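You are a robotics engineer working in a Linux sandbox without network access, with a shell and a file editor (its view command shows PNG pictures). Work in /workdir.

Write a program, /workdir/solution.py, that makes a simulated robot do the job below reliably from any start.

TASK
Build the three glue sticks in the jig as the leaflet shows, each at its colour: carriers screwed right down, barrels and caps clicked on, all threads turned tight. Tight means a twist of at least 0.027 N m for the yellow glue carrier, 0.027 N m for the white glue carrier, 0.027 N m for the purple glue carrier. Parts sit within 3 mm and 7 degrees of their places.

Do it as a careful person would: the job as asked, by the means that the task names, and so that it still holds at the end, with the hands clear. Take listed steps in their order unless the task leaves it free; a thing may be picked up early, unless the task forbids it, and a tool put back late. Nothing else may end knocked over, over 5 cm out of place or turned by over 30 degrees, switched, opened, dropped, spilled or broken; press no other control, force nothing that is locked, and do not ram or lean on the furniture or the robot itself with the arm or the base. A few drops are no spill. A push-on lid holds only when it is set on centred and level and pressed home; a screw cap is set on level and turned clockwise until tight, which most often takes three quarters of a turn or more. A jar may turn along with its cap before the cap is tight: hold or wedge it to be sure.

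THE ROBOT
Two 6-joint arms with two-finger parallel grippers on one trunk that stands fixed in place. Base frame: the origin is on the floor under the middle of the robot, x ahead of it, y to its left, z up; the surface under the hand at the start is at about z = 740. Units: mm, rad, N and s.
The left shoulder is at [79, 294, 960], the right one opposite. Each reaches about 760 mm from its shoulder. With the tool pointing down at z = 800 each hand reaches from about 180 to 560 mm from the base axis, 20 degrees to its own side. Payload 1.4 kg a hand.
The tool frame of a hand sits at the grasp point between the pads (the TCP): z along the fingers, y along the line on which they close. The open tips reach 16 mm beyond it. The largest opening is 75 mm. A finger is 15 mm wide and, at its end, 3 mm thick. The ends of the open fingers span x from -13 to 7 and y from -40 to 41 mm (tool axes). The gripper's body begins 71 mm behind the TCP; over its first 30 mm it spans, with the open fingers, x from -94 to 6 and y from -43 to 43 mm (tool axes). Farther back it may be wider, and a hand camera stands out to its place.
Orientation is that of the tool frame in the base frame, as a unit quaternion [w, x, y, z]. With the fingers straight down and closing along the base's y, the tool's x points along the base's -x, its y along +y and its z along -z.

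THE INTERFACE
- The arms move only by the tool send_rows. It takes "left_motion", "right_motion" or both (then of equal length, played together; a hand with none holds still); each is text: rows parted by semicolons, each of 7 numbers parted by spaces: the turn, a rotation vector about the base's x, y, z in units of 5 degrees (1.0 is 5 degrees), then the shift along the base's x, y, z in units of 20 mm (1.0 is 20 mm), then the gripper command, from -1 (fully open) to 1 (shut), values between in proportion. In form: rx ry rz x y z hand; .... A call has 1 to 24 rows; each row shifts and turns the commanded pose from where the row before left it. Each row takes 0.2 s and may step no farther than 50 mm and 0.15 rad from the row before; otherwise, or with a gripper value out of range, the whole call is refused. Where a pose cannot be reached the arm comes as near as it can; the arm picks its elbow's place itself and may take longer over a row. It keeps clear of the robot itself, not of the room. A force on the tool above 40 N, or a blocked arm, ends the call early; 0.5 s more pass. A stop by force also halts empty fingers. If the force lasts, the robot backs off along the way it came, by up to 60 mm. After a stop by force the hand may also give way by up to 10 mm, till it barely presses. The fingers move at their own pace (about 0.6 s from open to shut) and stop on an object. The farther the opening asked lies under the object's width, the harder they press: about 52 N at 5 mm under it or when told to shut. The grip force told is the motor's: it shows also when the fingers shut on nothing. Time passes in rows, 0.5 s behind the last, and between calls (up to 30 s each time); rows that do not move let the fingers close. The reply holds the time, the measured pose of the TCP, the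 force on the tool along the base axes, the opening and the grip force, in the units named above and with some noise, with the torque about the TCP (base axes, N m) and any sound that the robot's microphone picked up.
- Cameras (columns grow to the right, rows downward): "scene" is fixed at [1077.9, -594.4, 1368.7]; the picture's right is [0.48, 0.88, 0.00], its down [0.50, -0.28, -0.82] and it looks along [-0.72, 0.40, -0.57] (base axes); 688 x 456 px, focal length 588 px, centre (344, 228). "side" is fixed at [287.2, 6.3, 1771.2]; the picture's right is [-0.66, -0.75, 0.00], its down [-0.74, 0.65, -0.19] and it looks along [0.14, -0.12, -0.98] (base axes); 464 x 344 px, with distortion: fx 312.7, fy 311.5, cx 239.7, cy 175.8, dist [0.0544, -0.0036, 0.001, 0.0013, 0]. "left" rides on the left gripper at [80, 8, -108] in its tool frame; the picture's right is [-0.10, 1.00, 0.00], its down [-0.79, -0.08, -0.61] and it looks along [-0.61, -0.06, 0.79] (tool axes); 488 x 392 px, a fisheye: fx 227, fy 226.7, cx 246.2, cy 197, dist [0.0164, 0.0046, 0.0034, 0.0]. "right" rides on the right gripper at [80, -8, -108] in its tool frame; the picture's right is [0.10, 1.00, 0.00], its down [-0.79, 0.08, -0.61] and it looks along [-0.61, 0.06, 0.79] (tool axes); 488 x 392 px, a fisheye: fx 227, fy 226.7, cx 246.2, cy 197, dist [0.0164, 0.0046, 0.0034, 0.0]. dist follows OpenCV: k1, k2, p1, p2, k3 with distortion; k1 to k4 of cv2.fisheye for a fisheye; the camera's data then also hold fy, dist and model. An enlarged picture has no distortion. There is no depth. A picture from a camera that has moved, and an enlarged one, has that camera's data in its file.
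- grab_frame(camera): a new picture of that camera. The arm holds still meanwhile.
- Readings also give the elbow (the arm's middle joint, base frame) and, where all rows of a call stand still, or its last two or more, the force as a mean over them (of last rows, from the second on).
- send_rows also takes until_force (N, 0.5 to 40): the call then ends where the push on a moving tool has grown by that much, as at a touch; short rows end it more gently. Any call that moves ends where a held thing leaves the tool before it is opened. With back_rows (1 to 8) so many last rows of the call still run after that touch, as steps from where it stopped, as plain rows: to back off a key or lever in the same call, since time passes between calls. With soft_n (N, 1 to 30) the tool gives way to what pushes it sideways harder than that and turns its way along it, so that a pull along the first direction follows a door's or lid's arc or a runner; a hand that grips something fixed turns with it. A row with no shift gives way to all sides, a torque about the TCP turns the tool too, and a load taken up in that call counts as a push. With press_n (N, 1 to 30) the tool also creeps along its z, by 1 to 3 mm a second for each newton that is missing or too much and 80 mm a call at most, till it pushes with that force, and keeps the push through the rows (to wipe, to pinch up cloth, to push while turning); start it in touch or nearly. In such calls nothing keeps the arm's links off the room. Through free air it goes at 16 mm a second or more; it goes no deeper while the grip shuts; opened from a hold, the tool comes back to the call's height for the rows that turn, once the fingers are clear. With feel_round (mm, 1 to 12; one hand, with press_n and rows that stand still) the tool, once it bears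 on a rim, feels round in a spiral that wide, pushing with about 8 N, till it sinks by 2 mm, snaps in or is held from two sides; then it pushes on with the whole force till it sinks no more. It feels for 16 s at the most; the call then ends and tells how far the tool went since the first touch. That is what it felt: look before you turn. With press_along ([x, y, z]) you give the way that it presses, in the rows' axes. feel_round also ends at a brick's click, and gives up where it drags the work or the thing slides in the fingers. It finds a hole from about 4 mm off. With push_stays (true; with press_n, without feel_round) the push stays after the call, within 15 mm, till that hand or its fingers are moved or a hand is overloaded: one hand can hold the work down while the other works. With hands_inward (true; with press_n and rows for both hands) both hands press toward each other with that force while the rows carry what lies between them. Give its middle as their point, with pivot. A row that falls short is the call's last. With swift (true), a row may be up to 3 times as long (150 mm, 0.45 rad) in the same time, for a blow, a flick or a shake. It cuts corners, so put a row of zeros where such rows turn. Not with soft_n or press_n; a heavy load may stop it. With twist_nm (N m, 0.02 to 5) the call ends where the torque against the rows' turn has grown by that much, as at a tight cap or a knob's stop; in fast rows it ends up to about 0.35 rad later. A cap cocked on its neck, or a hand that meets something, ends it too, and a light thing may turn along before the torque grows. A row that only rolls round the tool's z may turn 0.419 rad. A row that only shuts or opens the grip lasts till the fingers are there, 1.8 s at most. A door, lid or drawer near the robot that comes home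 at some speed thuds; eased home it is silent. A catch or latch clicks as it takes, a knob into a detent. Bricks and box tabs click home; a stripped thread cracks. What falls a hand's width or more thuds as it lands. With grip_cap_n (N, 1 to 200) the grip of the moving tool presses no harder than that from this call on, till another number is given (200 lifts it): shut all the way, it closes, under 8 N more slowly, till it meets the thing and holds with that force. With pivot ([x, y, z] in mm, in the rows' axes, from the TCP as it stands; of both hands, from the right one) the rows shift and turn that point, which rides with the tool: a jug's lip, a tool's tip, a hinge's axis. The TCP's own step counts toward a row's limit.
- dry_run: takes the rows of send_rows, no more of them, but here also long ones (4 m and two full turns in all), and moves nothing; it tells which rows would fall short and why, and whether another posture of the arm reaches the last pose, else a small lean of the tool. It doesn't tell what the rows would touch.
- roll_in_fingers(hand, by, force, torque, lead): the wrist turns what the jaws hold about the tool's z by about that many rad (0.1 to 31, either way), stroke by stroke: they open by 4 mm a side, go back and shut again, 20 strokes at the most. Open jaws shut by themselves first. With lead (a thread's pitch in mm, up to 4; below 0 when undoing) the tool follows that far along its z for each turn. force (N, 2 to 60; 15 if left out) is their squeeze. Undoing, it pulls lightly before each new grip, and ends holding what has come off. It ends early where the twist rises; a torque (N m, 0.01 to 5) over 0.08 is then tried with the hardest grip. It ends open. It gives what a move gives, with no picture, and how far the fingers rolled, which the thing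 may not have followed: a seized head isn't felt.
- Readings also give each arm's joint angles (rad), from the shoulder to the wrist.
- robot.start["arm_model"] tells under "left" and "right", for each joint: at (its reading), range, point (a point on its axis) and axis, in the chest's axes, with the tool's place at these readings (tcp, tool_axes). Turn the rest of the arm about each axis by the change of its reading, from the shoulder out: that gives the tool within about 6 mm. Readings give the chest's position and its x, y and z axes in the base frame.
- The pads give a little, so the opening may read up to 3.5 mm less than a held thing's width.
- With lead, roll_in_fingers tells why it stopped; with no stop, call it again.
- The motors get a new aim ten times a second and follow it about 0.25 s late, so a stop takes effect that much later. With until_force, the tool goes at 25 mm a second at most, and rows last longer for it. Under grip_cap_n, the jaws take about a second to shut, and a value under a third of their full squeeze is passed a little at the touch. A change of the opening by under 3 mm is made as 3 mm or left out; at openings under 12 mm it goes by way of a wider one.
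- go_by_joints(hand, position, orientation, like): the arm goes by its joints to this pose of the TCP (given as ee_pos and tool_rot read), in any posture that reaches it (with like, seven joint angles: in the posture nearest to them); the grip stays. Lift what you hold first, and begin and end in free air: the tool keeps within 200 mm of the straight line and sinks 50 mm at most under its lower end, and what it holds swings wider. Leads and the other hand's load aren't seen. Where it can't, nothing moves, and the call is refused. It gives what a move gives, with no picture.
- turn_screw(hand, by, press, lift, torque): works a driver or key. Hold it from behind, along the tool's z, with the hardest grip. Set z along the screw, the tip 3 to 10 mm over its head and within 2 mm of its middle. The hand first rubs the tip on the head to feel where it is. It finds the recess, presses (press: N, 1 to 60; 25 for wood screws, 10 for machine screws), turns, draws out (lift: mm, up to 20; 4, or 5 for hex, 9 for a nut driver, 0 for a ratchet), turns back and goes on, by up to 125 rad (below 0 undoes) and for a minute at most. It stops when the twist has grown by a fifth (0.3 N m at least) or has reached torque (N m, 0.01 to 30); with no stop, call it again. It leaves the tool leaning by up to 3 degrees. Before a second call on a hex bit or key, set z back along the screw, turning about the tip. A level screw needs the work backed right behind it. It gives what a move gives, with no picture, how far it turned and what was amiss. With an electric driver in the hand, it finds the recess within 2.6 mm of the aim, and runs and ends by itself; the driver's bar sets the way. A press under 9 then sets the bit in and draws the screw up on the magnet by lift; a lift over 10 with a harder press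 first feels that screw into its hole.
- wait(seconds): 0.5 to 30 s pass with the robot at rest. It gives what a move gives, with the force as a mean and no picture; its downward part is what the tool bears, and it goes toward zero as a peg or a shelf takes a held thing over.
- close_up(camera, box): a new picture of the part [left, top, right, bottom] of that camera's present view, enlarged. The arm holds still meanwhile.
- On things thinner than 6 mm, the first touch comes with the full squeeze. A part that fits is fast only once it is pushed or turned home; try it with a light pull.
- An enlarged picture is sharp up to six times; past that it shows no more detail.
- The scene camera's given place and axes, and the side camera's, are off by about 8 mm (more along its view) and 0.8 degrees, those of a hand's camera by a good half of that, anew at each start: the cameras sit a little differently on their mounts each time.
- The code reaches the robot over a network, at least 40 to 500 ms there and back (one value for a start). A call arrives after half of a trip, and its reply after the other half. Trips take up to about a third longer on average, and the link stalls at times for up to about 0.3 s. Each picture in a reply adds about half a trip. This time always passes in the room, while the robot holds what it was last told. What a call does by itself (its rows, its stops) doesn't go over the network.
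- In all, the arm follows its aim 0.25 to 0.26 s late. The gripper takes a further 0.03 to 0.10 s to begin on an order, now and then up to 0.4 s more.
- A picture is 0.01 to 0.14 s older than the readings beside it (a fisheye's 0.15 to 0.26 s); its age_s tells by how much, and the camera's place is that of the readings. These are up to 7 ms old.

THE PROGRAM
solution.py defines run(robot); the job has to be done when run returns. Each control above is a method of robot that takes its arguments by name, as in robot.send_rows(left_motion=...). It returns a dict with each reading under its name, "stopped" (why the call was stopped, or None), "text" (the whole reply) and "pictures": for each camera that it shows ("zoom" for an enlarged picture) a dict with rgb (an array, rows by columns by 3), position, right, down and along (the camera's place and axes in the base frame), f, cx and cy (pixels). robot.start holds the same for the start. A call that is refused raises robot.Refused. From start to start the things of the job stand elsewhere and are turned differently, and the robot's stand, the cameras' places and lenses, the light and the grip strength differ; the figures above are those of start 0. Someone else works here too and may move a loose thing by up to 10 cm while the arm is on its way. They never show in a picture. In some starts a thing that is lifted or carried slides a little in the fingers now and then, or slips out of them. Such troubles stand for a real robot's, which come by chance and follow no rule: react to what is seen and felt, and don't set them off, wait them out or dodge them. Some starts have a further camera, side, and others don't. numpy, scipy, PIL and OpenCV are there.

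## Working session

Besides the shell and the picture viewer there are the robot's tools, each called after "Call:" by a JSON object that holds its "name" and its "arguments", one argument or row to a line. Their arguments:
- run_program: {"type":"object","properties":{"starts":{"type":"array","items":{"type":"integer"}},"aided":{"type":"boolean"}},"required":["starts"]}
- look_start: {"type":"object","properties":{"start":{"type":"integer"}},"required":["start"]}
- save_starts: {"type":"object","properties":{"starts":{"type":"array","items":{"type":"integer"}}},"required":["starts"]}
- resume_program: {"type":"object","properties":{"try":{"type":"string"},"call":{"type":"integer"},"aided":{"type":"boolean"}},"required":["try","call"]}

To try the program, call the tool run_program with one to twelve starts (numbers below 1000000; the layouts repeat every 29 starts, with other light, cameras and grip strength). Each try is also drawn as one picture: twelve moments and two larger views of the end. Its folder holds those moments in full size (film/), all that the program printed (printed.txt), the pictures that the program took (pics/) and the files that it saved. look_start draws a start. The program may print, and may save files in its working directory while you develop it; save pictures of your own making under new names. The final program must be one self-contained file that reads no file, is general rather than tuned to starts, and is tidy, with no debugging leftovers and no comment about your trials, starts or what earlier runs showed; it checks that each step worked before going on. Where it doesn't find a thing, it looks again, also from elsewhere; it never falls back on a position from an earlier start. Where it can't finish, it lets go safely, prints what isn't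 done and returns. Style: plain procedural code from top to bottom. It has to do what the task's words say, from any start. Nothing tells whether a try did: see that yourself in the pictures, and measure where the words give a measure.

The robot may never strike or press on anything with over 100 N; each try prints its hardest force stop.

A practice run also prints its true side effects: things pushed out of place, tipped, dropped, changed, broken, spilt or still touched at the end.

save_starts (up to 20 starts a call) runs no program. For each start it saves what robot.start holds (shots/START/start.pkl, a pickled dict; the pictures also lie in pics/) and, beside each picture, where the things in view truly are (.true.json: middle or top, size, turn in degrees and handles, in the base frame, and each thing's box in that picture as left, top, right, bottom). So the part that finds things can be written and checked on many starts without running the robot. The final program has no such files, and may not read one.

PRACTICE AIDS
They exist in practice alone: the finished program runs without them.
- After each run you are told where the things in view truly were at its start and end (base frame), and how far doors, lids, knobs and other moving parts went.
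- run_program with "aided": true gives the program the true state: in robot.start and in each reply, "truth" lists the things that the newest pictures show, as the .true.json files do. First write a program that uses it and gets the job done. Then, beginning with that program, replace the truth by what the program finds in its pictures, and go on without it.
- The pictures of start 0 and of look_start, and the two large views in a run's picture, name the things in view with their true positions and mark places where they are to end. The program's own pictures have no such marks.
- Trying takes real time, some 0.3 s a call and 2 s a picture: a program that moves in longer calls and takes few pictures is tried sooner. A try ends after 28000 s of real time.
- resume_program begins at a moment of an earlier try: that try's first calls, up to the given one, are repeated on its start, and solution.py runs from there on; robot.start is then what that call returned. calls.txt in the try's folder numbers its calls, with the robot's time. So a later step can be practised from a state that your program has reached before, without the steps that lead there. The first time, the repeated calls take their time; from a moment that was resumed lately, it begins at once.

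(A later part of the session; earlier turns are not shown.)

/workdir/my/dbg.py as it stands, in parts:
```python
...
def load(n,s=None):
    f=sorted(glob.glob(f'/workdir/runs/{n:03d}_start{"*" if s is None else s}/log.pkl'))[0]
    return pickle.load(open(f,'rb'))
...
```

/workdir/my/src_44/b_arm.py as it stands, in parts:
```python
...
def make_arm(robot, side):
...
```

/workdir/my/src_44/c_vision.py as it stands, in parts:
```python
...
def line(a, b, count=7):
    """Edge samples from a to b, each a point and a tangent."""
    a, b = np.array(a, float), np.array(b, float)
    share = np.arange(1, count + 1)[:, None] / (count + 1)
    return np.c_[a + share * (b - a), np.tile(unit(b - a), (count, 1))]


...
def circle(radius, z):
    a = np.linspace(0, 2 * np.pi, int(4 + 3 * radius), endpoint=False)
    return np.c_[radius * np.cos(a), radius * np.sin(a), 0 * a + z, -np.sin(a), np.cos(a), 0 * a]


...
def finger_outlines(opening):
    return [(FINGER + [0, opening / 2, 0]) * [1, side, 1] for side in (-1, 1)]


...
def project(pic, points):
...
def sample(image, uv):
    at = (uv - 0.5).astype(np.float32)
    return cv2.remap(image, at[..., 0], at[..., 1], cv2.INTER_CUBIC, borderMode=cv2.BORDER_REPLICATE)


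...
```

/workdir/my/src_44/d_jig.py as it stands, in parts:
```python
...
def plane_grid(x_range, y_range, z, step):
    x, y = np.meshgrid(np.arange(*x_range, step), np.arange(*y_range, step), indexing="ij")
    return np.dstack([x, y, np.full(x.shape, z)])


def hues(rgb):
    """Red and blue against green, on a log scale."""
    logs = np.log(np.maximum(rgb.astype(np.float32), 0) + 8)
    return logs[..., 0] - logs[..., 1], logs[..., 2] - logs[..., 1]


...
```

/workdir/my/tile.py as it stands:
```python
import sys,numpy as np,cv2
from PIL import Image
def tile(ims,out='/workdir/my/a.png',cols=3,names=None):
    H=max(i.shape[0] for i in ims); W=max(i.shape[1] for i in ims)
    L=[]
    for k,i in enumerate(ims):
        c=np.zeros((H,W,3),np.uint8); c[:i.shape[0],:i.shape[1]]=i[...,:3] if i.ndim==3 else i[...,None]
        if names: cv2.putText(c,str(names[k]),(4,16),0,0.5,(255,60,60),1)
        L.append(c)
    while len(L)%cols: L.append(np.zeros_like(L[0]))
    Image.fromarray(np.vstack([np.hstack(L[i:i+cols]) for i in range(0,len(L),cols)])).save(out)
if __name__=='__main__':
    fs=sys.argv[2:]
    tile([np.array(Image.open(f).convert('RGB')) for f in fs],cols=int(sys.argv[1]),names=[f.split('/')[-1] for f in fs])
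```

```bash
cd /workdir && ls runs/045_start216/pics | head -40; ls runs | wc -l; ls shots 2>/dev/null | head -50; cat my/dbg.py; cat my/dev.py; cat my/ed.py; python3 -c "
from PIL import Image
import glob
fs=['runs/045_start216/pics/000_scene.png','runs/045_start216/pics/007_right.png','runs/045_start216/pics/010_right.png','runs/045_start216/pics/000_left.png']
ims=[Image.open(f).convert('RGB') for f in fs]
W=sum(i.width for i in ims[:2]); H=ims[0].height+ims[2].height
o=Image.new('RGB',(W,H)); o.paste(ims[0],(0,0)); o.paste(ims[1],(ims[0].width,0)); o.paste(ims[2],(0,ims[0].height)); o.paste(ims[3],(ims[0].width,ims[0].height)); o.save('my/a.png')"
```

```text
000_left.json
000_left.png
000_right.json
000_right.png
000_scene.json
000_scene.png
000_side.json
000_side.png
006_zoom.json
006_zoom.png
007_right.json
007_right.png
008_zoom.json
008_zoom.png
010_right.json
010_right.png
011_zoom.json
011_zoom.png
014_right.json
014_right.png
015_zoom.json
015_zoom.png
017_right.json
017_right.png
018_zoom.json
018_zoom.png
129
0
1
10
11
12
13
14
15
16
17
18
19
2
20
21
22
23
24
25
26
27
28
29
3
30
31
32
33
34
35
36
37
38
39
4
5
6
7
8
9
import sys,pickle,glob,time
sys.path.insert(0,'/workdir/my')
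from tile import tile
import numpy as np, cv2
np.set_printoptions(precision=2,suppress=True,linewidth=200)
def src(*names):
    fs=sorted(glob.glob('/workdir/src/*.py')); return ''.join(open(f).read() for f in fs if not names or f.split('/')[-1][0] in names)
def load(n,s=None):
    f=sorted(glob.glob(f'/workdir/runs/{n:03d}_start{"*" if s is None else s}/log.pkl'))[0]
    return pickle.load(open(f,'rb'))
def pics(L,kind='zoom'):
    out=[]; last=None
    for i,(n,k,r) in enumerate(L):
        if 'left_ee_pos' in r: last=r
        for c,p in r.get('pictures',{}).items():
            if kind is None or c==kind: out.append(dict(p,i=i,cam=k.get('camera',c),last=last,truth=r.get('truth')))
    return out
exec(src())
def draw(pic,edges,pose,im=None,col=(255,0,0)):
    im=pic['rgb'].copy() if im is None else im
    if len(edges)==0: return im
    uv,n=image_edges(pic,edges,pose)
    for u in uv: cv2.circle(im,(int(np.clip(u[0]-0.5,-999,999)*16),int(np.clip(u[1]-0.5,-999,999)*16)),14,col,-1,cv2.LINE_AA,4)
    return im
def flip(im): return np.ascontiguousarray(im[::-1,::-1])
def folder(r,s=None): return sorted(glob.glob('/workdir/runs/%03d_start%s'%(int(r),'*' if s is None else s)))[0]
def notes(r,s=None,want=None):
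    out=[]; last=None
    with open(folder(r,s)+'/notes.pkl','rb') as f:
        while True:
            try: n=pickle.load(f)
            except Exception: break
            if n[2]['rgb'] is None: n[2]['rgb']=last
            last=n[2]['rgb']; out.append(n)
    return out
def pic_of(n): return dict(n[2],rgb=cv2.imdecode(n[2]['rgb'],cv2.IMREAD_COLOR))
def note(*a): pass
def show(p): return '%s ax %s yaw %.1f'%(p[1],np.degrees(np.arcsin(p[0][:2,2])),np.degrees(yaw_of(p[0])))


import pickle, time, traceback, sys
NCALL=[0]
np.set_printoptions(precision=2,suppress=True,linewidth=200)
def extra(r): return ' | '.join(l for l in r['text'].split('\n') if not l.startswith(('left_','right_','time_s','chest','right joints','left joints','stops so far')))
class Rec:
    def __init__(s,robot): s.r=robot; s.start=robot.start; s.Refused=robot.Refused; s.say=False; s.last=robot.start; s.reply=robot.start; s.log=open('calls_full.txt','w',buffering=1)
    def __getattr__(s,n):
        def f(**k):
            r=getattr(s.r,n)(**k); NCALL[0]+=1; s.reply=r
            if 'time_s' in r and 'right_ee_pos' in r:
                s.last=r
                h=k.get('hand') or ('left' if 'left_motion' in k else 'right')
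                t=' '.join(map(str,('  [%d %.0fs]'%(BASE[0]+NCALL[0],r['time_s']),n,h[0],{a:b for a,b in k.items() if 'motion' not in a},r[h+'_ee_pos'],'F',r[h+'_ft_force'],'T',r[h+'_torque'],'op',r[h+'_opening'],r[h+'_finger_force'],r['stopped'] or '',extra(r)[:400])))
                s.log.write(t+'\n')
                if s.say or r['stopped'] or extra(r): print(t)
            elif 'heard' in r.get('text',''): print('PICTURE HEARD',r['text'])
            return r
        return f
def truth(r): return {t['name']:t for t in r.get('truth',[])}
NAMES={'knob':'twist knob','carrier':'glue carrier','core':'glue core','barrel':'stick barrel','cap':'sample cap'}
real_run=run
def run(robot):
    sys.stdout=open('out.txt','w',buffering=1)
    robot=Rec(robot); t0=time.time()
    try: (globals().get('body') or real_run)(robot)
    except Exception: traceback.print_exc(file=sys.stdout)
    print('END real %.0f cpu %.0f sim %.0f calls %d'%(time.time()-t0,time.process_time(),robot.last['time_s'],NCALL[0]))
def strip(o):
    if isinstance(o,dict): return {k:strip(v) for k,v in o.items() if k not in('tones','edges','fingers','robot')}
    if isinstance(o,SimpleNamespace): return SimpleNamespace(**strip(vars(o)))
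    if isinstance(o,(list,tuple)): return type(o)(strip(v) for v in o)
    return o
NN=[0,None]
def note(*a):
    a=list(strip(a)); same=a[2]['rgb'] is NN[1]; NN[1]=a[2]['rgb']
    a[2]['rgb']=None if same else cv2.imencode('.png',a[2]['rgb'],[cv2.IMWRITE_PNG_COMPRESSION,1])[1]
    a[2]['call']=BASE[0]+NCALL[0]
    with open('notes.pkl','ab') as f: pickle.dump(a,f)
    print('#%d'%NN[0],end=' '); NN[0]+=1
BASE=[0]
def checkpoint(name,state):
    print('CHECKPOINT',name,'call',BASE[0]+NCALL[0]); pickle.dump((BASE[0]+NCALL[0],strip(state)),open('ck_%s.pkl'%name,'wb'))
def restore(robot,run,name):
    BASE[0],state=pickle.load(open('/workdir/runs/%s/ck_%s.pkl'%(run,name),'rb'))
    def fix(o):
        if isinstance(o,SimpleNamespace):
            if hasattr(o,'side'): o.robot=robot
            for v in list(vars(o).values()): fix(v)
        elif isinstance(o,dict): [fix(v) for v in o.values()]
        elif isinstance(o,(list,tuple)): [fix(v) for v in o]
    fix(state); return state
def show(p): return '%s ax %s yaw %.1f'%(p[1],np.degrees(np.arcsin(p[0][:2,2])),np.degrees(yaw_of(p[0])))
PROBE=False
import re
def sub(f,a,b):
    f='/workdir/src/'+[n for n in sorted(__import__('os').listdir('/workdir/src')) if n[0]==f][0]
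    s=open(f).read(); assert s.count(a)==1,(f,s.count(a),a); open(f,'w').write(s.replace(a,b))
def func(f,name,new):
    f='/workdir/src/'+[n for n in sorted(__import__('os').listdir('/workdir/src')) if n[0]==f][0]
    s=open(f).read(); m=re.search(r'^def %s\(.*?(?=^\n\n|\Z)'%name,s,re.S|re.M); assert m,name
    open(f,'w').write(s[:m.start()]+new.strip('\n')+'\n'+s[m.end():])
```

View /workdir/my/a.png

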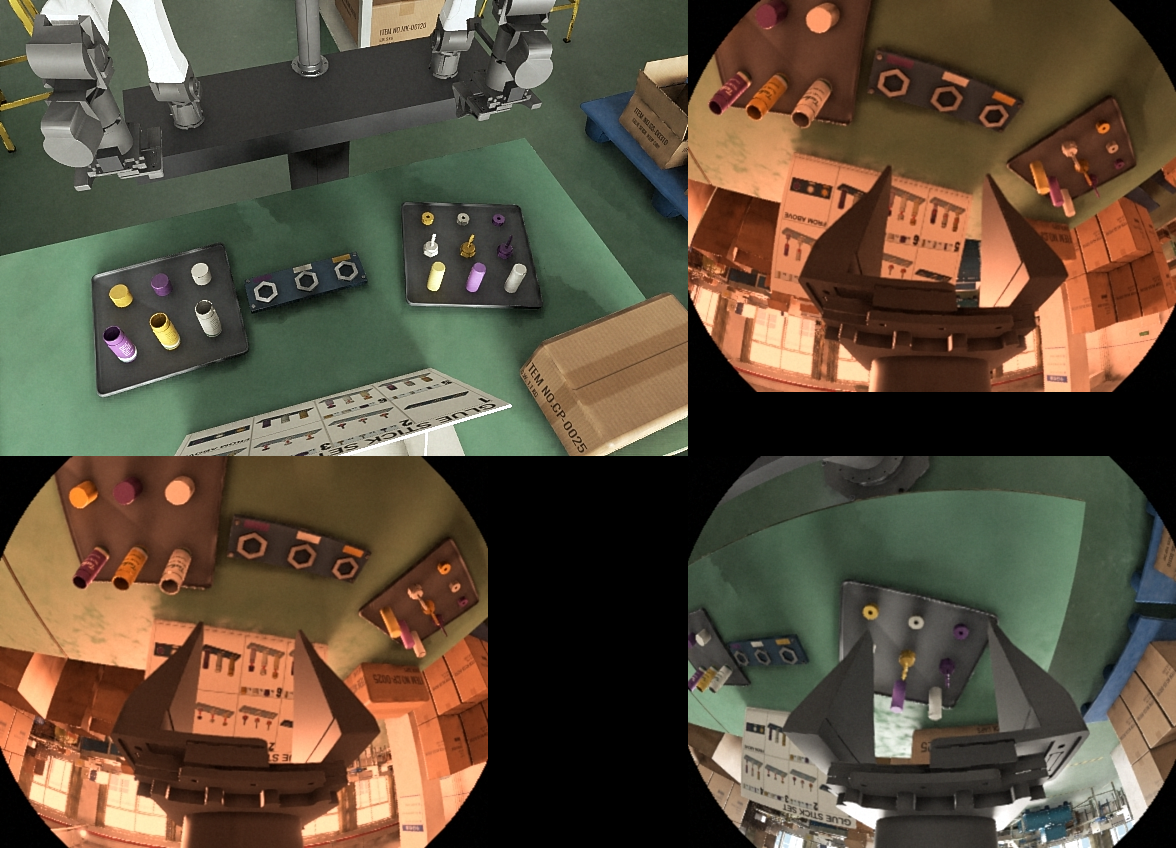

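Call:
{"name": "save_starts", "arguments": {
  "starts": [5000,5001,5002,5003,5004,5005,5006,5007,5008,5009,5010,5011,5012,5013,5014,5015,5016,5017,5018,5019]
}}

```text
shots/5000: start.pkl, pics/000_scene.true.json, pics/000_right.true.json, pics/000_left.true.json, pics/000_side.true.json
shots/5001: start.pkl, pics/000_scene.true.json, pics/000_right.true.json, pics/000_left.true.json, pics/000_side.true.json
shots/5002: start.pkl, pics/000_scene.true.json, pics/000_right.true.json, pics/000_left.true.json, pics/000_side.true.json
shots/5003: start.pkl, pics/000_scene.true.json, pics/000_right.true.json, pics/000_left.true.json, pics/000_side.true.json
shots/5004: start.pkl, pics/000_scene.true.json, pics/000_right.true.json, pics/000_left.true.json, pics/000_side.true.json
shots/5005: start.pkl, pics/000_scene.true.json, pics/000_right.true.json, pics/000_left.true.json, pics/000_side.true.json
shots/5006: start.pkl, pics/000_scene.true.json, pics/000_right.true.json, pics/000_left.true.json, pics/000_side.true.json
shots/5007: start.pkl, pics/000_scene.true.json, pics/000_right.true.json, pics/000_left.true.json, pics/000_side.true.json
shots/5008: start.pkl, pics/000_scene.true.json, pics/000_right.true.json, pics/000_left.true.json, pics/000_side.true.json
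shots/5009: start.pkl, pics/000_scene.true.json, pics/000_right.true.json, pics/000_left.true.json, pics/000_side.true.json
shots/5010: start.pkl, pics/000_scene.true.json, pics/000_right.true.json, pics/000_left.true.json, pics/000_side.true.json
shots/5011: start.pkl, pics/000_scene.true.json, pics/000_right.true.json, pics/000_left.true.json, pics/000_side.true.json
shots/5012: start.pkl, pics/000_scene.true.json, pics/000_right.true.json, pics/000_left.true.json, pics/000_side.true.json
shots/5013: start.pkl, pics/000_scene.true.json, pics/000_right.true.json, pics/000_left.true.json, pics/000_side.true.json
shots/5014: start.pkl, pics/000_scene.true.json, pics/000_right.true.json, pics/000_left.true.json, pics/000_side.true.json
shots/5015: start.pkl, pics/000_scene.true.json, pics/000_right.true.json, pics/000_left.true.json, pics/000_side.true.json
shots/5016: start.pkl, pics/000_scene.true.json, pics/000_right.true.json, pics/000_left.true.json, pics/000_side.true.json
shots/5017: start.pkl, pics/000_scene.true.json, pics/000_right.true.json, pics/000_left.true.json, pics/000_side.true.json
shots/5018: start.pkl, pics/000_scene.true.json, pics/000_right.true.json, pics/000_left.true.json, pics/000_side.true.json
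shots/5019: start.pkl, pics/000_scene.true.json, pics/000_right.true.json, pics/000_left.true.json, pics/000_side.true.json
```

Call:
{"name": "save_starts", "arguments": {
  "starts": [5020,5021,5022,5023,5024,5025,5026,5027,5028,5029,5030,5031,5032,5033,5034,5035,5036,5037,5038,5039]
}}

```text
shots/5020: start.pkl, pics/000_scene.true.json, pics/000_right.true.json, pics/000_left.true.json, pics/000_side.true.json
shots/5021: start.pkl, pics/000_scene.true.json, pics/000_right.true.json, pics/000_left.true.json, pics/000_side.true.json
shots/5022: start.pkl, pics/000_scene.true.json, pics/000_right.true.json, pics/000_left.true.json, pics/000_side.true.json
shots/5023: start.pkl, pics/000_scene.true.json, pics/000_right.true.json, pics/000_left.true.json, pics/000_side.true.json
shots/5024: start.pkl, pics/000_scene.true.json, pics/000_right.true.json, pics/000_left.true.json, pics/000_side.true.json
shots/5025: start.pkl, pics/000_scene.true.json, pics/000_right.true.json, pics/000_left.true.json, pics/000_side.true.json
shots/5026: start.pkl, pics/000_scene.true.json, pics/000_right.true.json, pics/000_left.true.json, pics/000_side.true.json
shots/5027: start.pkl, pics/000_scene.true.json, pics/000_right.true.json, pics/000_left.true.json, pics/000_side.true.json
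shots/5028: start.pkl, pics/000_scene.true.json, pics/000_right.true.json, pics/000_left.true.json, pics/000_side.true.json
shots/5029: start.pkl, pics/000_scene.true.json, pics/000_right.true.json, pics/000_left.true.json, pics/000_side.true.json
shots/5030: start.pkl, pics/000_scene.true.json, pics/000_right.true.json, pics/000_left.true.json, pics/000_side.true.json
shots/5031: start.pkl, pics/000_scene.true.json, pics/000_right.true.json, pics/000_left.true.json, pics/000_side.true.json
shots/5032: start.pkl, pics/000_scene.true.json, pics/000_right.true.json, pics/000_left.true.json, pics/000_side.true.json
shots/5033: start.pkl, pics/000_scene.true.json, pics/000_right.true.json, pics/000_left.true.json, pics/000_side.true.json
shots/5034: start.pkl, pics/000_scene.true.json, pics/000_right.true.json, pics/000_left.true.json, pics/000_side.true.json
shots/5035: start.pkl, pics/000_scene.true.json, pics/000_right.true.json, pics/000_left.true.json, pics/000_side.true.json
shots/5036: start.pkl, pics/000_scene.true.json, pics/000_right.true.json, pics/000_left.true.json, pics/000_side.true.json
shots/5037: start.pkl, pics/000_scene.true.json, pics/000_right.true.json, pics/000_left.true.json, pics/000_side.true.json
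shots/5038: start.pkl, pics/000_scene.true.json, pics/000_right.true.json, pics/000_left.true.json, pics/000_side.true.json
shots/5039: start.pkl, pics/000_scene.true.json, pics/000_right.true.json, pics/000_left.true.json, pics/000_side.true.json
```

Call:
{"name": "save_starts", "arguments": {
  "starts": [5040,5041,5042,5043,5044,5045,5046,5047,5048,5049,5050,5051,5052,5053,5054,5055,5056,5057,5058,216]
}}

```text
shots/5040: start.pkl, pics/000_scene.true.json, pics/000_right.true.json, pics/000_left.true.json, pics/000_side.true.json
shots/5041: start.pkl, pics/000_scene.true.json, pics/000_right.true.json, pics/000_left.true.json, pics/000_side.true.json
shots/5042: start.pkl, pics/000_scene.true.json, pics/000_right.true.json, pics/000_left.true.json, pics/000_side.true.json
shots/5043: start.pkl, pics/000_scene.true.json, pics/000_right.true.json, pics/000_left.true.json, pics/000_side.true.json
shots/5044: start.pkl, pics/000_scene.true.json, pics/000_right.true.json, pics/000_left.true.json, pics/000_side.true.json
shots/5045: start.pkl, pics/000_scene.true.json, pics/000_right.true.json, pics/000_left.true.json, pics/000_side.true.json
shots/5046: start.pkl, pics/000_scene.true.json, pics/000_right.true.json, pics/000_left.true.json, pics/000_side.true.json
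shots/5047: start.pkl, pics/000_scene.true.json, pics/000_right.true.json, pics/000_left.true.json, pics/000_side.true.json
shots/5048: start.pkl, pics/000_scene.true.json, pics/000_right.true.json, pics/000_left.true.json, pics/000_side.true.json
shots/5049: start.pkl, pics/000_scene.true.json, pics/000_right.true.json, pics/000_left.true.json, pics/000_side.true.json
shots/5050: start.pkl, pics/000_scene.true.json, pics/000_right.true.json, pics/000_left.true.json, pics/000_side.true.json
shots/5051: start.pkl, pics/000_scene.true.json, pics/000_right.true.json, pics/000_left.true.json, pics/000_side.true.json
shots/5052: start.pkl, pics/000_scene.true.json, pics/000_right.true.json, pics/000_left.true.json, pics/000_side.true.json
shots/5053: start.pkl, pics/000_scene.true.json, pics/000_right.true.json, pics/000_left.true.json, pics/000_side.true.json
shots/5054: start.pkl, pics/000_scene.true.json, pics/000_right.true.json, pics/000_left.true.json, pics/000_side.true.json
shots/5055: start.pkl, pics/000_scene.true.json, pics/000_right.true.json, pics/000_left.true.json, pics/000_side.true.json
shots/5056: start.pkl, pics/000_scene.true.json, pics/000_right.true.json, pics/000_left.true.json, pics/000_side.true.json
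shots/5057: start.pkl, pics/000_scene.true.json, pics/000_right.true.json, pics/000_left.true.json, pics/000_side.true.json
shots/5058: start.pkl, pics/000_scene.true.json, pics/000_right.true.json, pics/000_left.true.json, pics/000_side.true.json
shots/216: start.pkl, pics/000_scene.true.json, pics/000_right.true.json, pics/000_left.true.json, pics/000_side.true.json
```

```bash
cd /workdir/my && cat > cast.py <<'E'
from dbg import *
import os
class R: pass
rows=[]
for d in sorted(glob.glob('/workdir/shots/*'),key=lambda d:int(d.split('/')[-1])):
    st=pickle.load(open(d+'/start.pkl','rb')); r=R(); r.start=st
    out=[]
    for side in('right','left'):
        arm=make_arm(r,side); pic=arm.lens; Rt,p=arm.read
        pts=[]
        for o in finger_outlines(arm.opening):
            c=o[[0,1,3,5,6]]
            w=np.random.RandomState(0).dirichlet(np.ones(5),200)
            pts.append(w@c)
        uv=project(pic,np.vstack(pts)@Rt.T+p)
        rgb=sample(pic['rgb'],uv[None])[0]
        red,blue=hues(rgb)
        out+= [np.median(rgb.mean(1)),np.median(red),np.median(blue)]
    sc=st['pictures']['scene']
    grid=plane_grid((330,600),(-400,300),740,6.0).reshape(-1,3)
    rgb=sample(sc['rgb'],project(sc,grid)[None])[0]; red,blue=hues(rgb)
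    out+=[np.median(rgb.mean(1)),np.median(red),np.median(blue)]
    rows.append([int(d.split('/')[-1])]+out)
rows=np.array(rows); np.save('cast.npy',rows)
for r in rows: print('%5d  R %4.0f %5.2f %5.2f   L %4.0f %5.2f %5.2f   table(scene) %4.0f %5.2f %5.2f'%tuple(r), '<<' if max(abs(r[[2,3,5,6]]))>0.12 else '')
E
python3 cast.py
```

```text
    0  R   46 -0.02 -0.05   L   41  0.06 -0.08   table(scene)   83 -0.24 -0.21 
    1  R   44  0.00 -0.09   L   44  0.02 -0.08   table(scene)   71  0.01 -0.06 
    2  R   47  0.02 -0.06   L   48  0.06 -0.07   table(scene)   63 -0.20 -0.20 
    3  R   50  0.02 -0.08   L   46 -0.01 -0.05   table(scene)   66 -0.23 -0.23 
    4  R   43  0.02 -0.10   L   33 -0.03 -0.04   table(scene)   67 -0.23 -0.22 
    5  R   45 -0.04 -0.07   L   30 -0.03 -0.05   table(scene)   73 -0.02 -0.05 
    6  R   41  0.00 -0.07   L   53  0.00 -0.04   table(scene)   65 -0.20 -0.19 
    7  R   45  0.02 -0.08   L   47  0.00 -0.01   table(scene)   60 -0.23 -0.23 
    8  R   58  0.02 -0.05   L   57  0.10 -0.09   table(scene)   77  0.01 -0.06 
    9  R   42  0.02 -0.07   L   58 -0.01 -0.04   table(scene)   75 -0.21 -0.16 
   10  R   46  0.03 -0.08   L   47  0.00 -0.05   table(scene)   64 -0.21 -0.23 
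   11  R   42  0.06 -0.13   L   40  0.04 -0.11   table(scene)   63 -0.21 -0.26 <<
   12  R   45  0.03 -0.10   L   66  0.00 -0.07   table(scene)   71 -0.19 -0.26 
   13  R   44  0.02 -0.12   L   44  0.04 -0.12   table(scene)   57  0.07 -0.13 
   14  R   45  0.02 -0.08   L   34  0.02 -0.05   table(scene)   90 -0.02 -0.01 
   15  R   61  0.03 -0.10   L   46  0.00 -0.08   table(scene)   73 -0.01 -0.12 
   16  R   53 -0.05 -0.01   L   44 -0.02 -0.02   table(scene)   76 -0.27 -0.15 
   17  R   39  0.11 -0.07   L   39  0.05 -0.01   table(scene)   64 -0.22 -0.10 
   18  R   54 -0.02  0.00   L   65 -0.04  0.02   table(scene)   60 -0.05  0.00 
   19  R   58  0.02 -0.09   L   48  0.00 -0.06   table(scene)   67 -0.20 -0.23 
   20  R   59  0.00 -0.05   L   53  0.02 -0.04   table(scene)   81 -0.19 -0.17 
   21  R   45  0.02 -0.07   L   57  0.02 -0.06   table(scene)   52 -0.22 -0.12 
   22  R   52  0.04 -0.05   L   45  0.08 -0.08   table(scene)   81  0.00 -0.10 
   23  R   72 -0.02 -0.02   L   49  0.03 -0.05   table(scene)   53 -0.02  0.01 
   24  R   43  0.03 -0.09   L   44  0.04 -0.08   table(scene)   67 -0.19 -0.23 
   25  R   51  0.00 -0.07   L   61  0.08 -0.11   table(scene)   72 -0.17 -0.27 
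   26  R   46  0.06 -0.13   L   55  0.03 -0.11   table(scene)   68 -0.20 -0.24 <<
   27  R   41  0.04 -0.07   L   40  0.06 -0.08   table(scene)   82 -0.01 -0.11 
   28  R   35 -0.02  0.03   L   30 -0.02 -0.06   table(scene)   72 -0.27 -0.16 
   29  R   54  0.00 -0.07   L   40  0.04 -0.06   table(scene)   70 -0.26 -0.19 
   30  R   48  0.04 -0.11   L   47  0.09 -0.14   table(scene)   60 -0.01 -0.08 <<
   31  R   51 -0.02 -0.06   L   58 -0.04 -0.04   table(scene)   61 -0.18 -0.15 
   32  R   38  0.00 -0.08   L   37  0.06 -0.07   table(scene)   91 -0.17 -0.18 
   33  R   47  0.02 -0.05   L   55  0.03 -0.07   table(scene)   80 -0.06 -0.14 
   34  R   58  0.01 -0.11   L   61 -0.10 -0.03   table(scene)   57  0.02 -0.11 
   35  R   41  0.00  0.00   L   55  0.02 -0.06   table(scene)   70 -0.18 -0.16 
   36  R   47  0.04 -0.08   L   41  0.00 -0.06   table(scene)   68 -0.20 -0.16 
   37  R   43  0.00 -0.08   L   42  0.00 -0.06   table(scene)   65 -0.01 -0.06 
   38  R   52  0.03 -0.10   L   60  0.03 -0.10   table(scene)   62 -0.19 -0.23 
   39  R   47  0.02 -0.06   L   53  0.05 -0.05   table(scene)  112  0.00 -0.07 
  216  R   57  0.48 -0.37   L   53  0.03 -0.07   table(scene)   63 -0.15 -0.14 <<
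 5000  R   62 -0.04 -0.02   L   68 -0.02 -0.02   table(scene)   65 -0.03 -0.02 
 5001  R   74 -0.02 -0.01   L   51 -0.02  0.00   table(scene)   98 -0.19 -0.04 
 5002  R   54  0.03 -0.08   L   68  0.00 -0.04   table(scene)   64  0.03 -0.07 
 5003  R   50  0.04 -0.09   L   51  0.05 -0.09   table(scene)   61  0.06 -0.15 
 5004  R   51 -0.02  0.00   L   56 -0.13  0.06   table(scene)   77 -0.24 -0.16 <<
 5005  R   51 -0.01 -0.05   L   44  0.02 -0.07   table(scene)   87 -0.04 -0.08 
 5006  R   50 -0.02 -0.06   L   44 -0.02 -0.09   table(scene)   69 -0.14 -0.12 
 5007  R   53  0.06 -0.09   L   50  0.06 -0.09   table(scene)   57 -0.16 -0.21 
 5008  R   62  0.00 -0.07   L   48 -0.04 -0.04   table(scene)   61 -0.27 -0.18 
 5009  R   49 -0.02 -0.03   L   46  0.00 -0.02   table(scene)   63 -0.23 -0.09 
 5010  R   53  0.02 -0.07   L   68  0.02 -0.07   table(scene)   72 -0.23 -0.23 
 5011  R   57 -0.12 -0.01   L   48  0.00 -0.09   table(scene)   65 -0.18 -0.09 
 5012  R   47  0.02 -0.10   L   55  0.02 -0.10   table(scene)   60 -0.24 -0.22 
 5013  R   36  0.05 -0.09   L   46  0.05 -0.09   table(scene)   74 -0.19 -0.21 
 5014  R   58  0.00 -0.06   L   52  0.02 -0.07   table(scene)   68 -0.23 -0.17 
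 5015  R   46 -0.06 -0.01   L   61 -0.13  0.03   table(scene)   64 -0.22 -0.14 <<
 5016  R   49  0.05 -0.11   L   51  0.05 -0.10   table(scene)   59 -0.05 -0.13 
 5017  R   41  0.05 -0.08   L   48  0.05 -0.07   table(scene)   72 -0.18 -0.23 
 5018  R   47 -0.06 -0.02   L   53 -0.03 -0.03   table(scene)   71 -0.02 -0.07 
 5019  R   50 -0.03 -0.05   L   47  0.12 -0.11   table(scene)   56  0.04 -0.09 
 5020  R   48  0.03 -0.12   L   52  0.03 -0.08   table(scene)   66 -0.13 -0.10 
 5021  R   61  0.00 -0.09   L   62  0.01 -0.08   table(scene)   76 -0.22 -0.24 
 5022  R   41 -0.06  0.02   L   50 -0.03  0.02   table(scene)   66 -0.01  0.00 
 5023  R   47  0.00 -0.04   L   52 -0.05 -0.07   table(scene)   56 -0.23 -0.18 
 5024  R   43  0.05 -0.08   L   42  0.08 -0.10   table(scene)   63  0.15 -0.12 
 5025  R   45 -0.04 -0.06   L   56 -0.04 -0.01   table(scene)   88 -0.04 -0.05 
 5026  R   44  0.02 -0.09   L   40  0.00 -0.06   table(scene)   64 -0.19 -0.21 
 5027  R   59 -0.13  0.00   L   61  0.02 -0.06   table(scene)   71 -0.23 -0.25 <<
 5028  R   46  0.02  0.00   L   56  0.08 -0.05   table(scene)   64 -0.22 -0.17 
 5029  R   49 -0.03 -0.05   L   44 -0.01 -0.02   table(scene)   89 -0.28 -0.14 
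 5030  R   55  0.00 -0.05   L   53 -0.01 -0.05   table(scene)   64  0.04 -0.09 
 5031  R   44 -0.02 -0.06   L   30 -0.12 -0.03   table(scene)   85  0.02 -0.06 <<
 5032  R   41 -0.02  0.00   L   47 -0.04  0.02   table(scene)   66 -0.05 -0.07 
 5033  R   25  0.00 -0.09   L   34  0.10 -0.12   table(scene)   78 -0.19 -0.17 
 5034  R   56 -0.05 -0.02   L   58  0.02 -0.07   table(scene)   76 -0.26 -0.19 
 5035  R   49  0.04 -0.07   L   55  0.02 -0.05   table(scene)   87  0.03 -0.07 
 5036  R   62  0.02 -0.04   L   48  0.04 -0.06   table(scene)   59 -0.19 -0.14 
 5037  R   50 -0.02  0.00   L   53  0.00  0.00   table(scene)   60 -0.20 -0.13 
 5038  R   59 -0.02 -0.05   L   52 -0.02 -0.04   table(scene)   67  0.00 -0.06 
 5039  R   36  0.03 -0.15   L   52  0.06 -0.10   table(scene)   79  0.01 -0.11 <<
 5040  R   70 -0.01 -0.01   L   79  0.00 -0.07   table(scene)   59 -0.20 -0.14 
 5041  R   34 -0.03 -0.06   L   39  0.02 -0.05   table(scene)   67 -0.21 -0.16 
 5042  R   60  0.07 -0.10   L   82  0.05 -0.10   table(scene)   50 -0.07 -0.24 
 5043  R   42  0.08 -0.11   L   48  0.11 -0.12   table(scene)   86 -0.18 -0.21 <<
 5044  R   50  0.02 -0.04   L   58  0.05 -0.06   table(scene)   65  0.06 -0.08 
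 5045  R   42  0.00 -0.06   L   45  0.02 -0.08   table(scene)   70 -0.27 -0.19 
 5046  R   44  0.06 -0.14   L   47  0.03 -0.10   table(scene)   67 -0.21 -0.25 <<
 5047  R   48  0.02 -0.10   L   50  0.00 -0.10   table(scene)   59  0.01 -0.11 
 5048  R   42 -0.02 -0.08   L   39  0.00 -0.05   table(scene)   80 -0.19 -0.15 
 5049  R   66  0.03 -0.08   L   62  0.04 -0.12   table(scene)   93 -0.21 -0.24 
 5050  R   48  0.01 -0.10   L   45  0.03 -0.10   table(scene)   82  0.02 -0.05 
 5051  R   55  0.07 -0.13   L   62  0.02 -0.06   table(scene)   65 -0.20 -0.23 <<
 5052  R   32 -0.02 -0.05   L   33  0.00 -0.05   table(scene)   77 -0.02 -0.01 
 5053  R   45 -0.02 -0.04   L   42 -0.03 -0.02   table(scene)   68 -0.03 -0.02 
 5054  R   58  0.01 -0.09   L   59  0.01 -0.06   table(scene)   70 -0.02 -0.10 
 5055  R   43  0.02 -0.07   L   41  0.02 -0.07   table(scene)   68 -0.01 -0.05 
 5056  R   47  0.03 -0.09   L   38  0.07 -0.10   table(scene)   79  0.01 -0.08 
 5057  R   49  0.06 -0.10   L   53  0.08 -0.12   table(scene)   66  0.02 -0.11 <<
 5058  R   37 -0.02 -0.10   L   34  0.06 -0.08   table(scene)   76  0.05 -0.07 
```

```bash
cd /workdir/my && cat ../shots/216/pics/000_right.true.json | head -50; cat ../runs/045_start216/pics/007_right.json; cat > cast2.py <<'E'
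from dbg import *
import json
class R: pass
out=[]
for d in sorted(glob.glob('/workdir/shots/*'),key=lambda d:int(d.split('/')[-1])):
    st=pickle.load(open(d+'/start.pkl','rb'))
    n=int(d.split('/')[-1])
    if n in (216,5004,5015,5027,5019,5033,5042,5031):
        out+= [st['pictures'][c]['rgb'] for c in ('right','left')]
cv2.imwrite('a.png',np.vstack([np.hstack(out[i:i+4]) for i in range(0,16,4)])[:,:,::-1])
E
python3 cast2.py
```

```text
{"time_s": 0.0, "things": [{"name": "yellow twist knob", "centre": [492.0, 181.0, 774.0], "size": [27.0, 31.0, 61.0], "yaw": -109.0, "tilt": 0, "foot_top_z": [744.0, 805.0], "box": [450, 200, 468, 220]}, {"name": "yellow glue core", "centre": [544.0, 84.0, 778.0], "size": [24.0, 24.0, 68.0], "yaw": -109.0, "tilt": 0, "foot_top_z": [744.0, 812.0], "box": [419, 215, 441, 243]}, {"name": "white twist knob", "centre": [468.0, 110.0, 774.0], "size": [27.0, 31.0, 61.0], "yaw": -109.0, "tilt": 0, "foot_top_z": [744.0, 805.0], "box": [438, 192, 457, 213]}, {"name": "white glue core", "centre": [592.0, 226.0, 778.0], "size": [24.0, 24.0, 68.0], "yaw": -109.0, "tilt": 0, "foot_top_z": [744.0, 812.0], "box": [443, 226, 462, 251]}, {"name": "purple twist knob", "centre": [516.0, 252.0, 774.0], "size": [27.0, 31.0, 61.0], "yaw": -109.0, "tilt": 0, "foot_top_z": [744.0, 805.0], "box": [459, 207, 476, 227]}, {"name": "purple glue core", "centre": [568.0, 155.0, 778.0], "size": [24.0, 24.0, 68.0], "yaw": -109.0, "tilt": 0, "foot_top_z": [744.0, 812.0], "box": [432, 221, 453, 247]}, {"name": "yellow glue carrier", "centre": [392.0, 136.0, 750.0], "size": [25.0, 25.0, 12.0], "yaw": -109.0, "tilt": 0, "foot_top_z": [744.0, 756.0], "box": [457, 167, 467, 180]}, {"name": "yellow stick barrel", "centre": [513.0, -413.0, 786.0], "size": [31.0, 31.0, 84.0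], "yaw": -89.0, "tilt": 0, "foot_top_z": [744.0, 828.0], "box": [223, 203, 241, 246]}, {"name": "yellow sample cap", "centre": [400.0, -491.0, 758.0], "size": [33.0, 33.0, 29.0], "yaw": -89.0, "tilt": 0, "foot_top_z": [744.0, 773.0], "box": [176, 149, 198, 173]}, {"name": "white glue carrier", "centre": [416.0, 207.0, 750.0], "size": [25.0, 25.0, 12.0], "yaw": -109.0, "tilt": 0, "foot_top_z": [744.0, 756.0], "box": [468, 178, 477, 189]}, {"name": "white stick barrel", "centre": [511.0, -338.0, 786.0], "size": [31.0, 31.0, 84.0], "yaw": -89.0, "tilt": 0, "foot_top_z": [744.0, 828.0], "box": [264, 203, 284, 246]}, {"name": "white sample cap", "centre": [396.0, -341.0, 758.0], "size": [33.0, 33.0, 29.0], "yaw": -89.0, "tilt": 0, "foot_top_z": [744.0, 773.0], "box": [266, 148, 287, 175]}, {"name": "purple glue carrier", "centre": [440.0, 278.0, 750.0], "size": [25.0, 25.0, 12.0], "yaw": -109.0, "tilt": 0, "foot_top_z": [744.0, 756.0], "box": [477, 187, 485, 196]}, {"name": "purple stick barrel", "centre": [515.0, -488.0, 786.0], "size": [31.0, 31.0, 84.0], "yaw": -89.0, "tilt": 0, "foot_top_z": [744.0, 828.0], "box": [184, 203, 205, 245]}, {"name": "purple sample cap", "centre": [398.0, -416.0, 758.0], "size": [33.0, 33.0, 29.0], "yaw": -89.0, "tilt": 0, "foot_top_z": [744.0, 773.0], "box": [221, 148, 241, 174]}, {"name": "kitting tray", "centre": [453.0, -414.0, 745.0], "size": [260.0, 250.0, 11.0], "yaw": -89.0, "tilt": 0, "foot_top_z": [740.0, 751.0], "box": [151, 120, 313, 234]}]}{"position": [306.9, -228.1, 1047.1], "right": [-0.403, 0.9147, -0.0305], "down": [0.4772, 0.2385, 0.8458], "along": [0.781, 0.3263, -0.5326], "f": 227.0, "cx": 246.2, "cy": 197.0, "fy": 226.7, "dist": [0.0164, 0.0046, 0.0034, 0.0], "model": "fisheye", "age_s": 0.168}
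```

View /workdir/my/a.png

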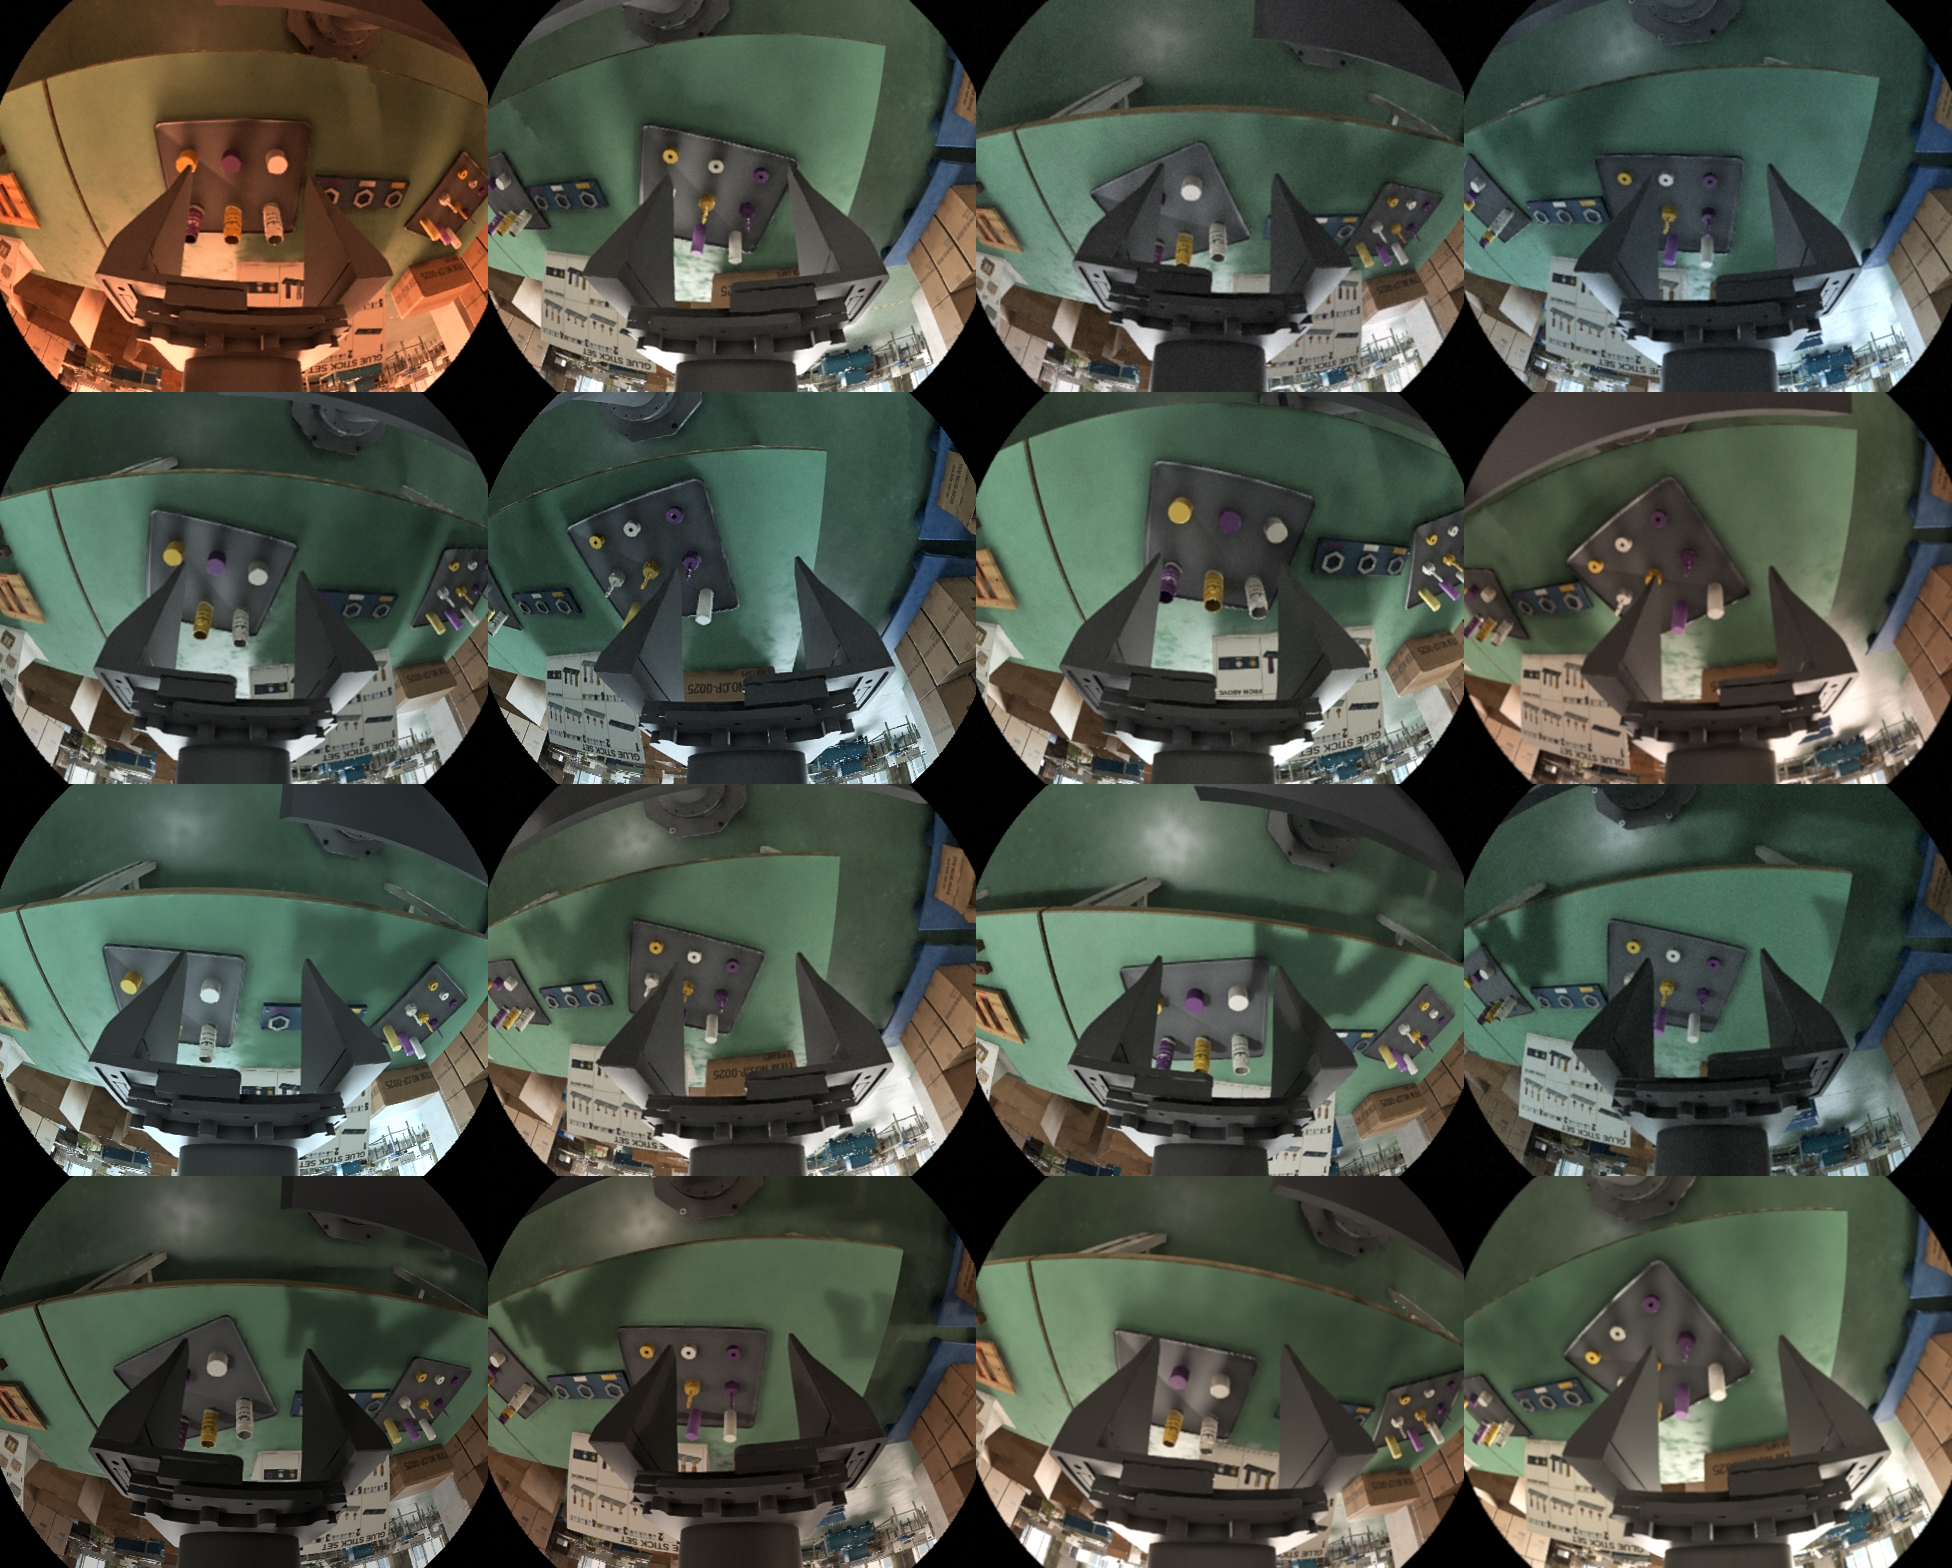

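```bash
cd /workdir/my && cat > cast3.py <<'E'
from dbg import *
import json
class R: pass
def wb(arm):
    pic=arm.lens; Rt,p=arm.read
    pts=np.vstack([line(a,b,12)[:,:3] for o in finger_outlines(arm.opening) for a,b in ((o[0],o[5]),(o[1],o[6]),(o[0],o[6]))])
    uv=project(pic,pts@Rt.T+p)
    rgb=sample(pic['rgb'],uv[None])[0].astype(float)+1
    g=np.median(rgb/rgb.mean(1,keepdims=True),axis=0)
    return np.array([1.03,1.02,0.95])/g,uv
out=[]
for n in (216,5004,5015,5027,5019,5033,5042,5031):
    st=pickle.load(open('/workdir/shots/%d/start.pkl'%n,'rb')); r=R(); r.start=st
    for c in('right','left'):
        arm=make_arm(r,c); g,uv=wb(arm); print(n,c,g)
        im=np.clip(st['pictures'][c]['rgb']*g,0,255).astype(np.uint8)
        for u in uv: cv2.circle(im,(int(u[0]),int(u[1])),1,(255,0,0),-1)
        out.append(im)
cv2.imwrite('a.png',np.vstack([np.hstack(out[i:i+4]) for i in range(0,16,4)])[:,:,::-1])
E
python3 cast3.py
```

```text
216 right [0.68 1.14 1.61]
216 left [0.99 1.01 1.01]
5004 right [1.04 1.01 0.94]
5004 left [1.17 1.   0.86]
5015 right [1.08 0.99 0.94]
5015 left [1.14 0.99 0.89]
5027 right [1.13 0.98 0.91]
5027 left [1.   1.01 1.  ]
5019 right [1.03 0.99 0.97]
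5019 left [0.91 1.03 1.08]
5033 right [0.99 0.98 1.03]
5033 left [0.9  1.02 1.1 ]
5042 right [0.94 1.01 1.05]
5042 left [0.96 1.01 1.04]
5031 right [1.03 0.98 0.99]
5031 left [1.12 0.96 0.93]
```

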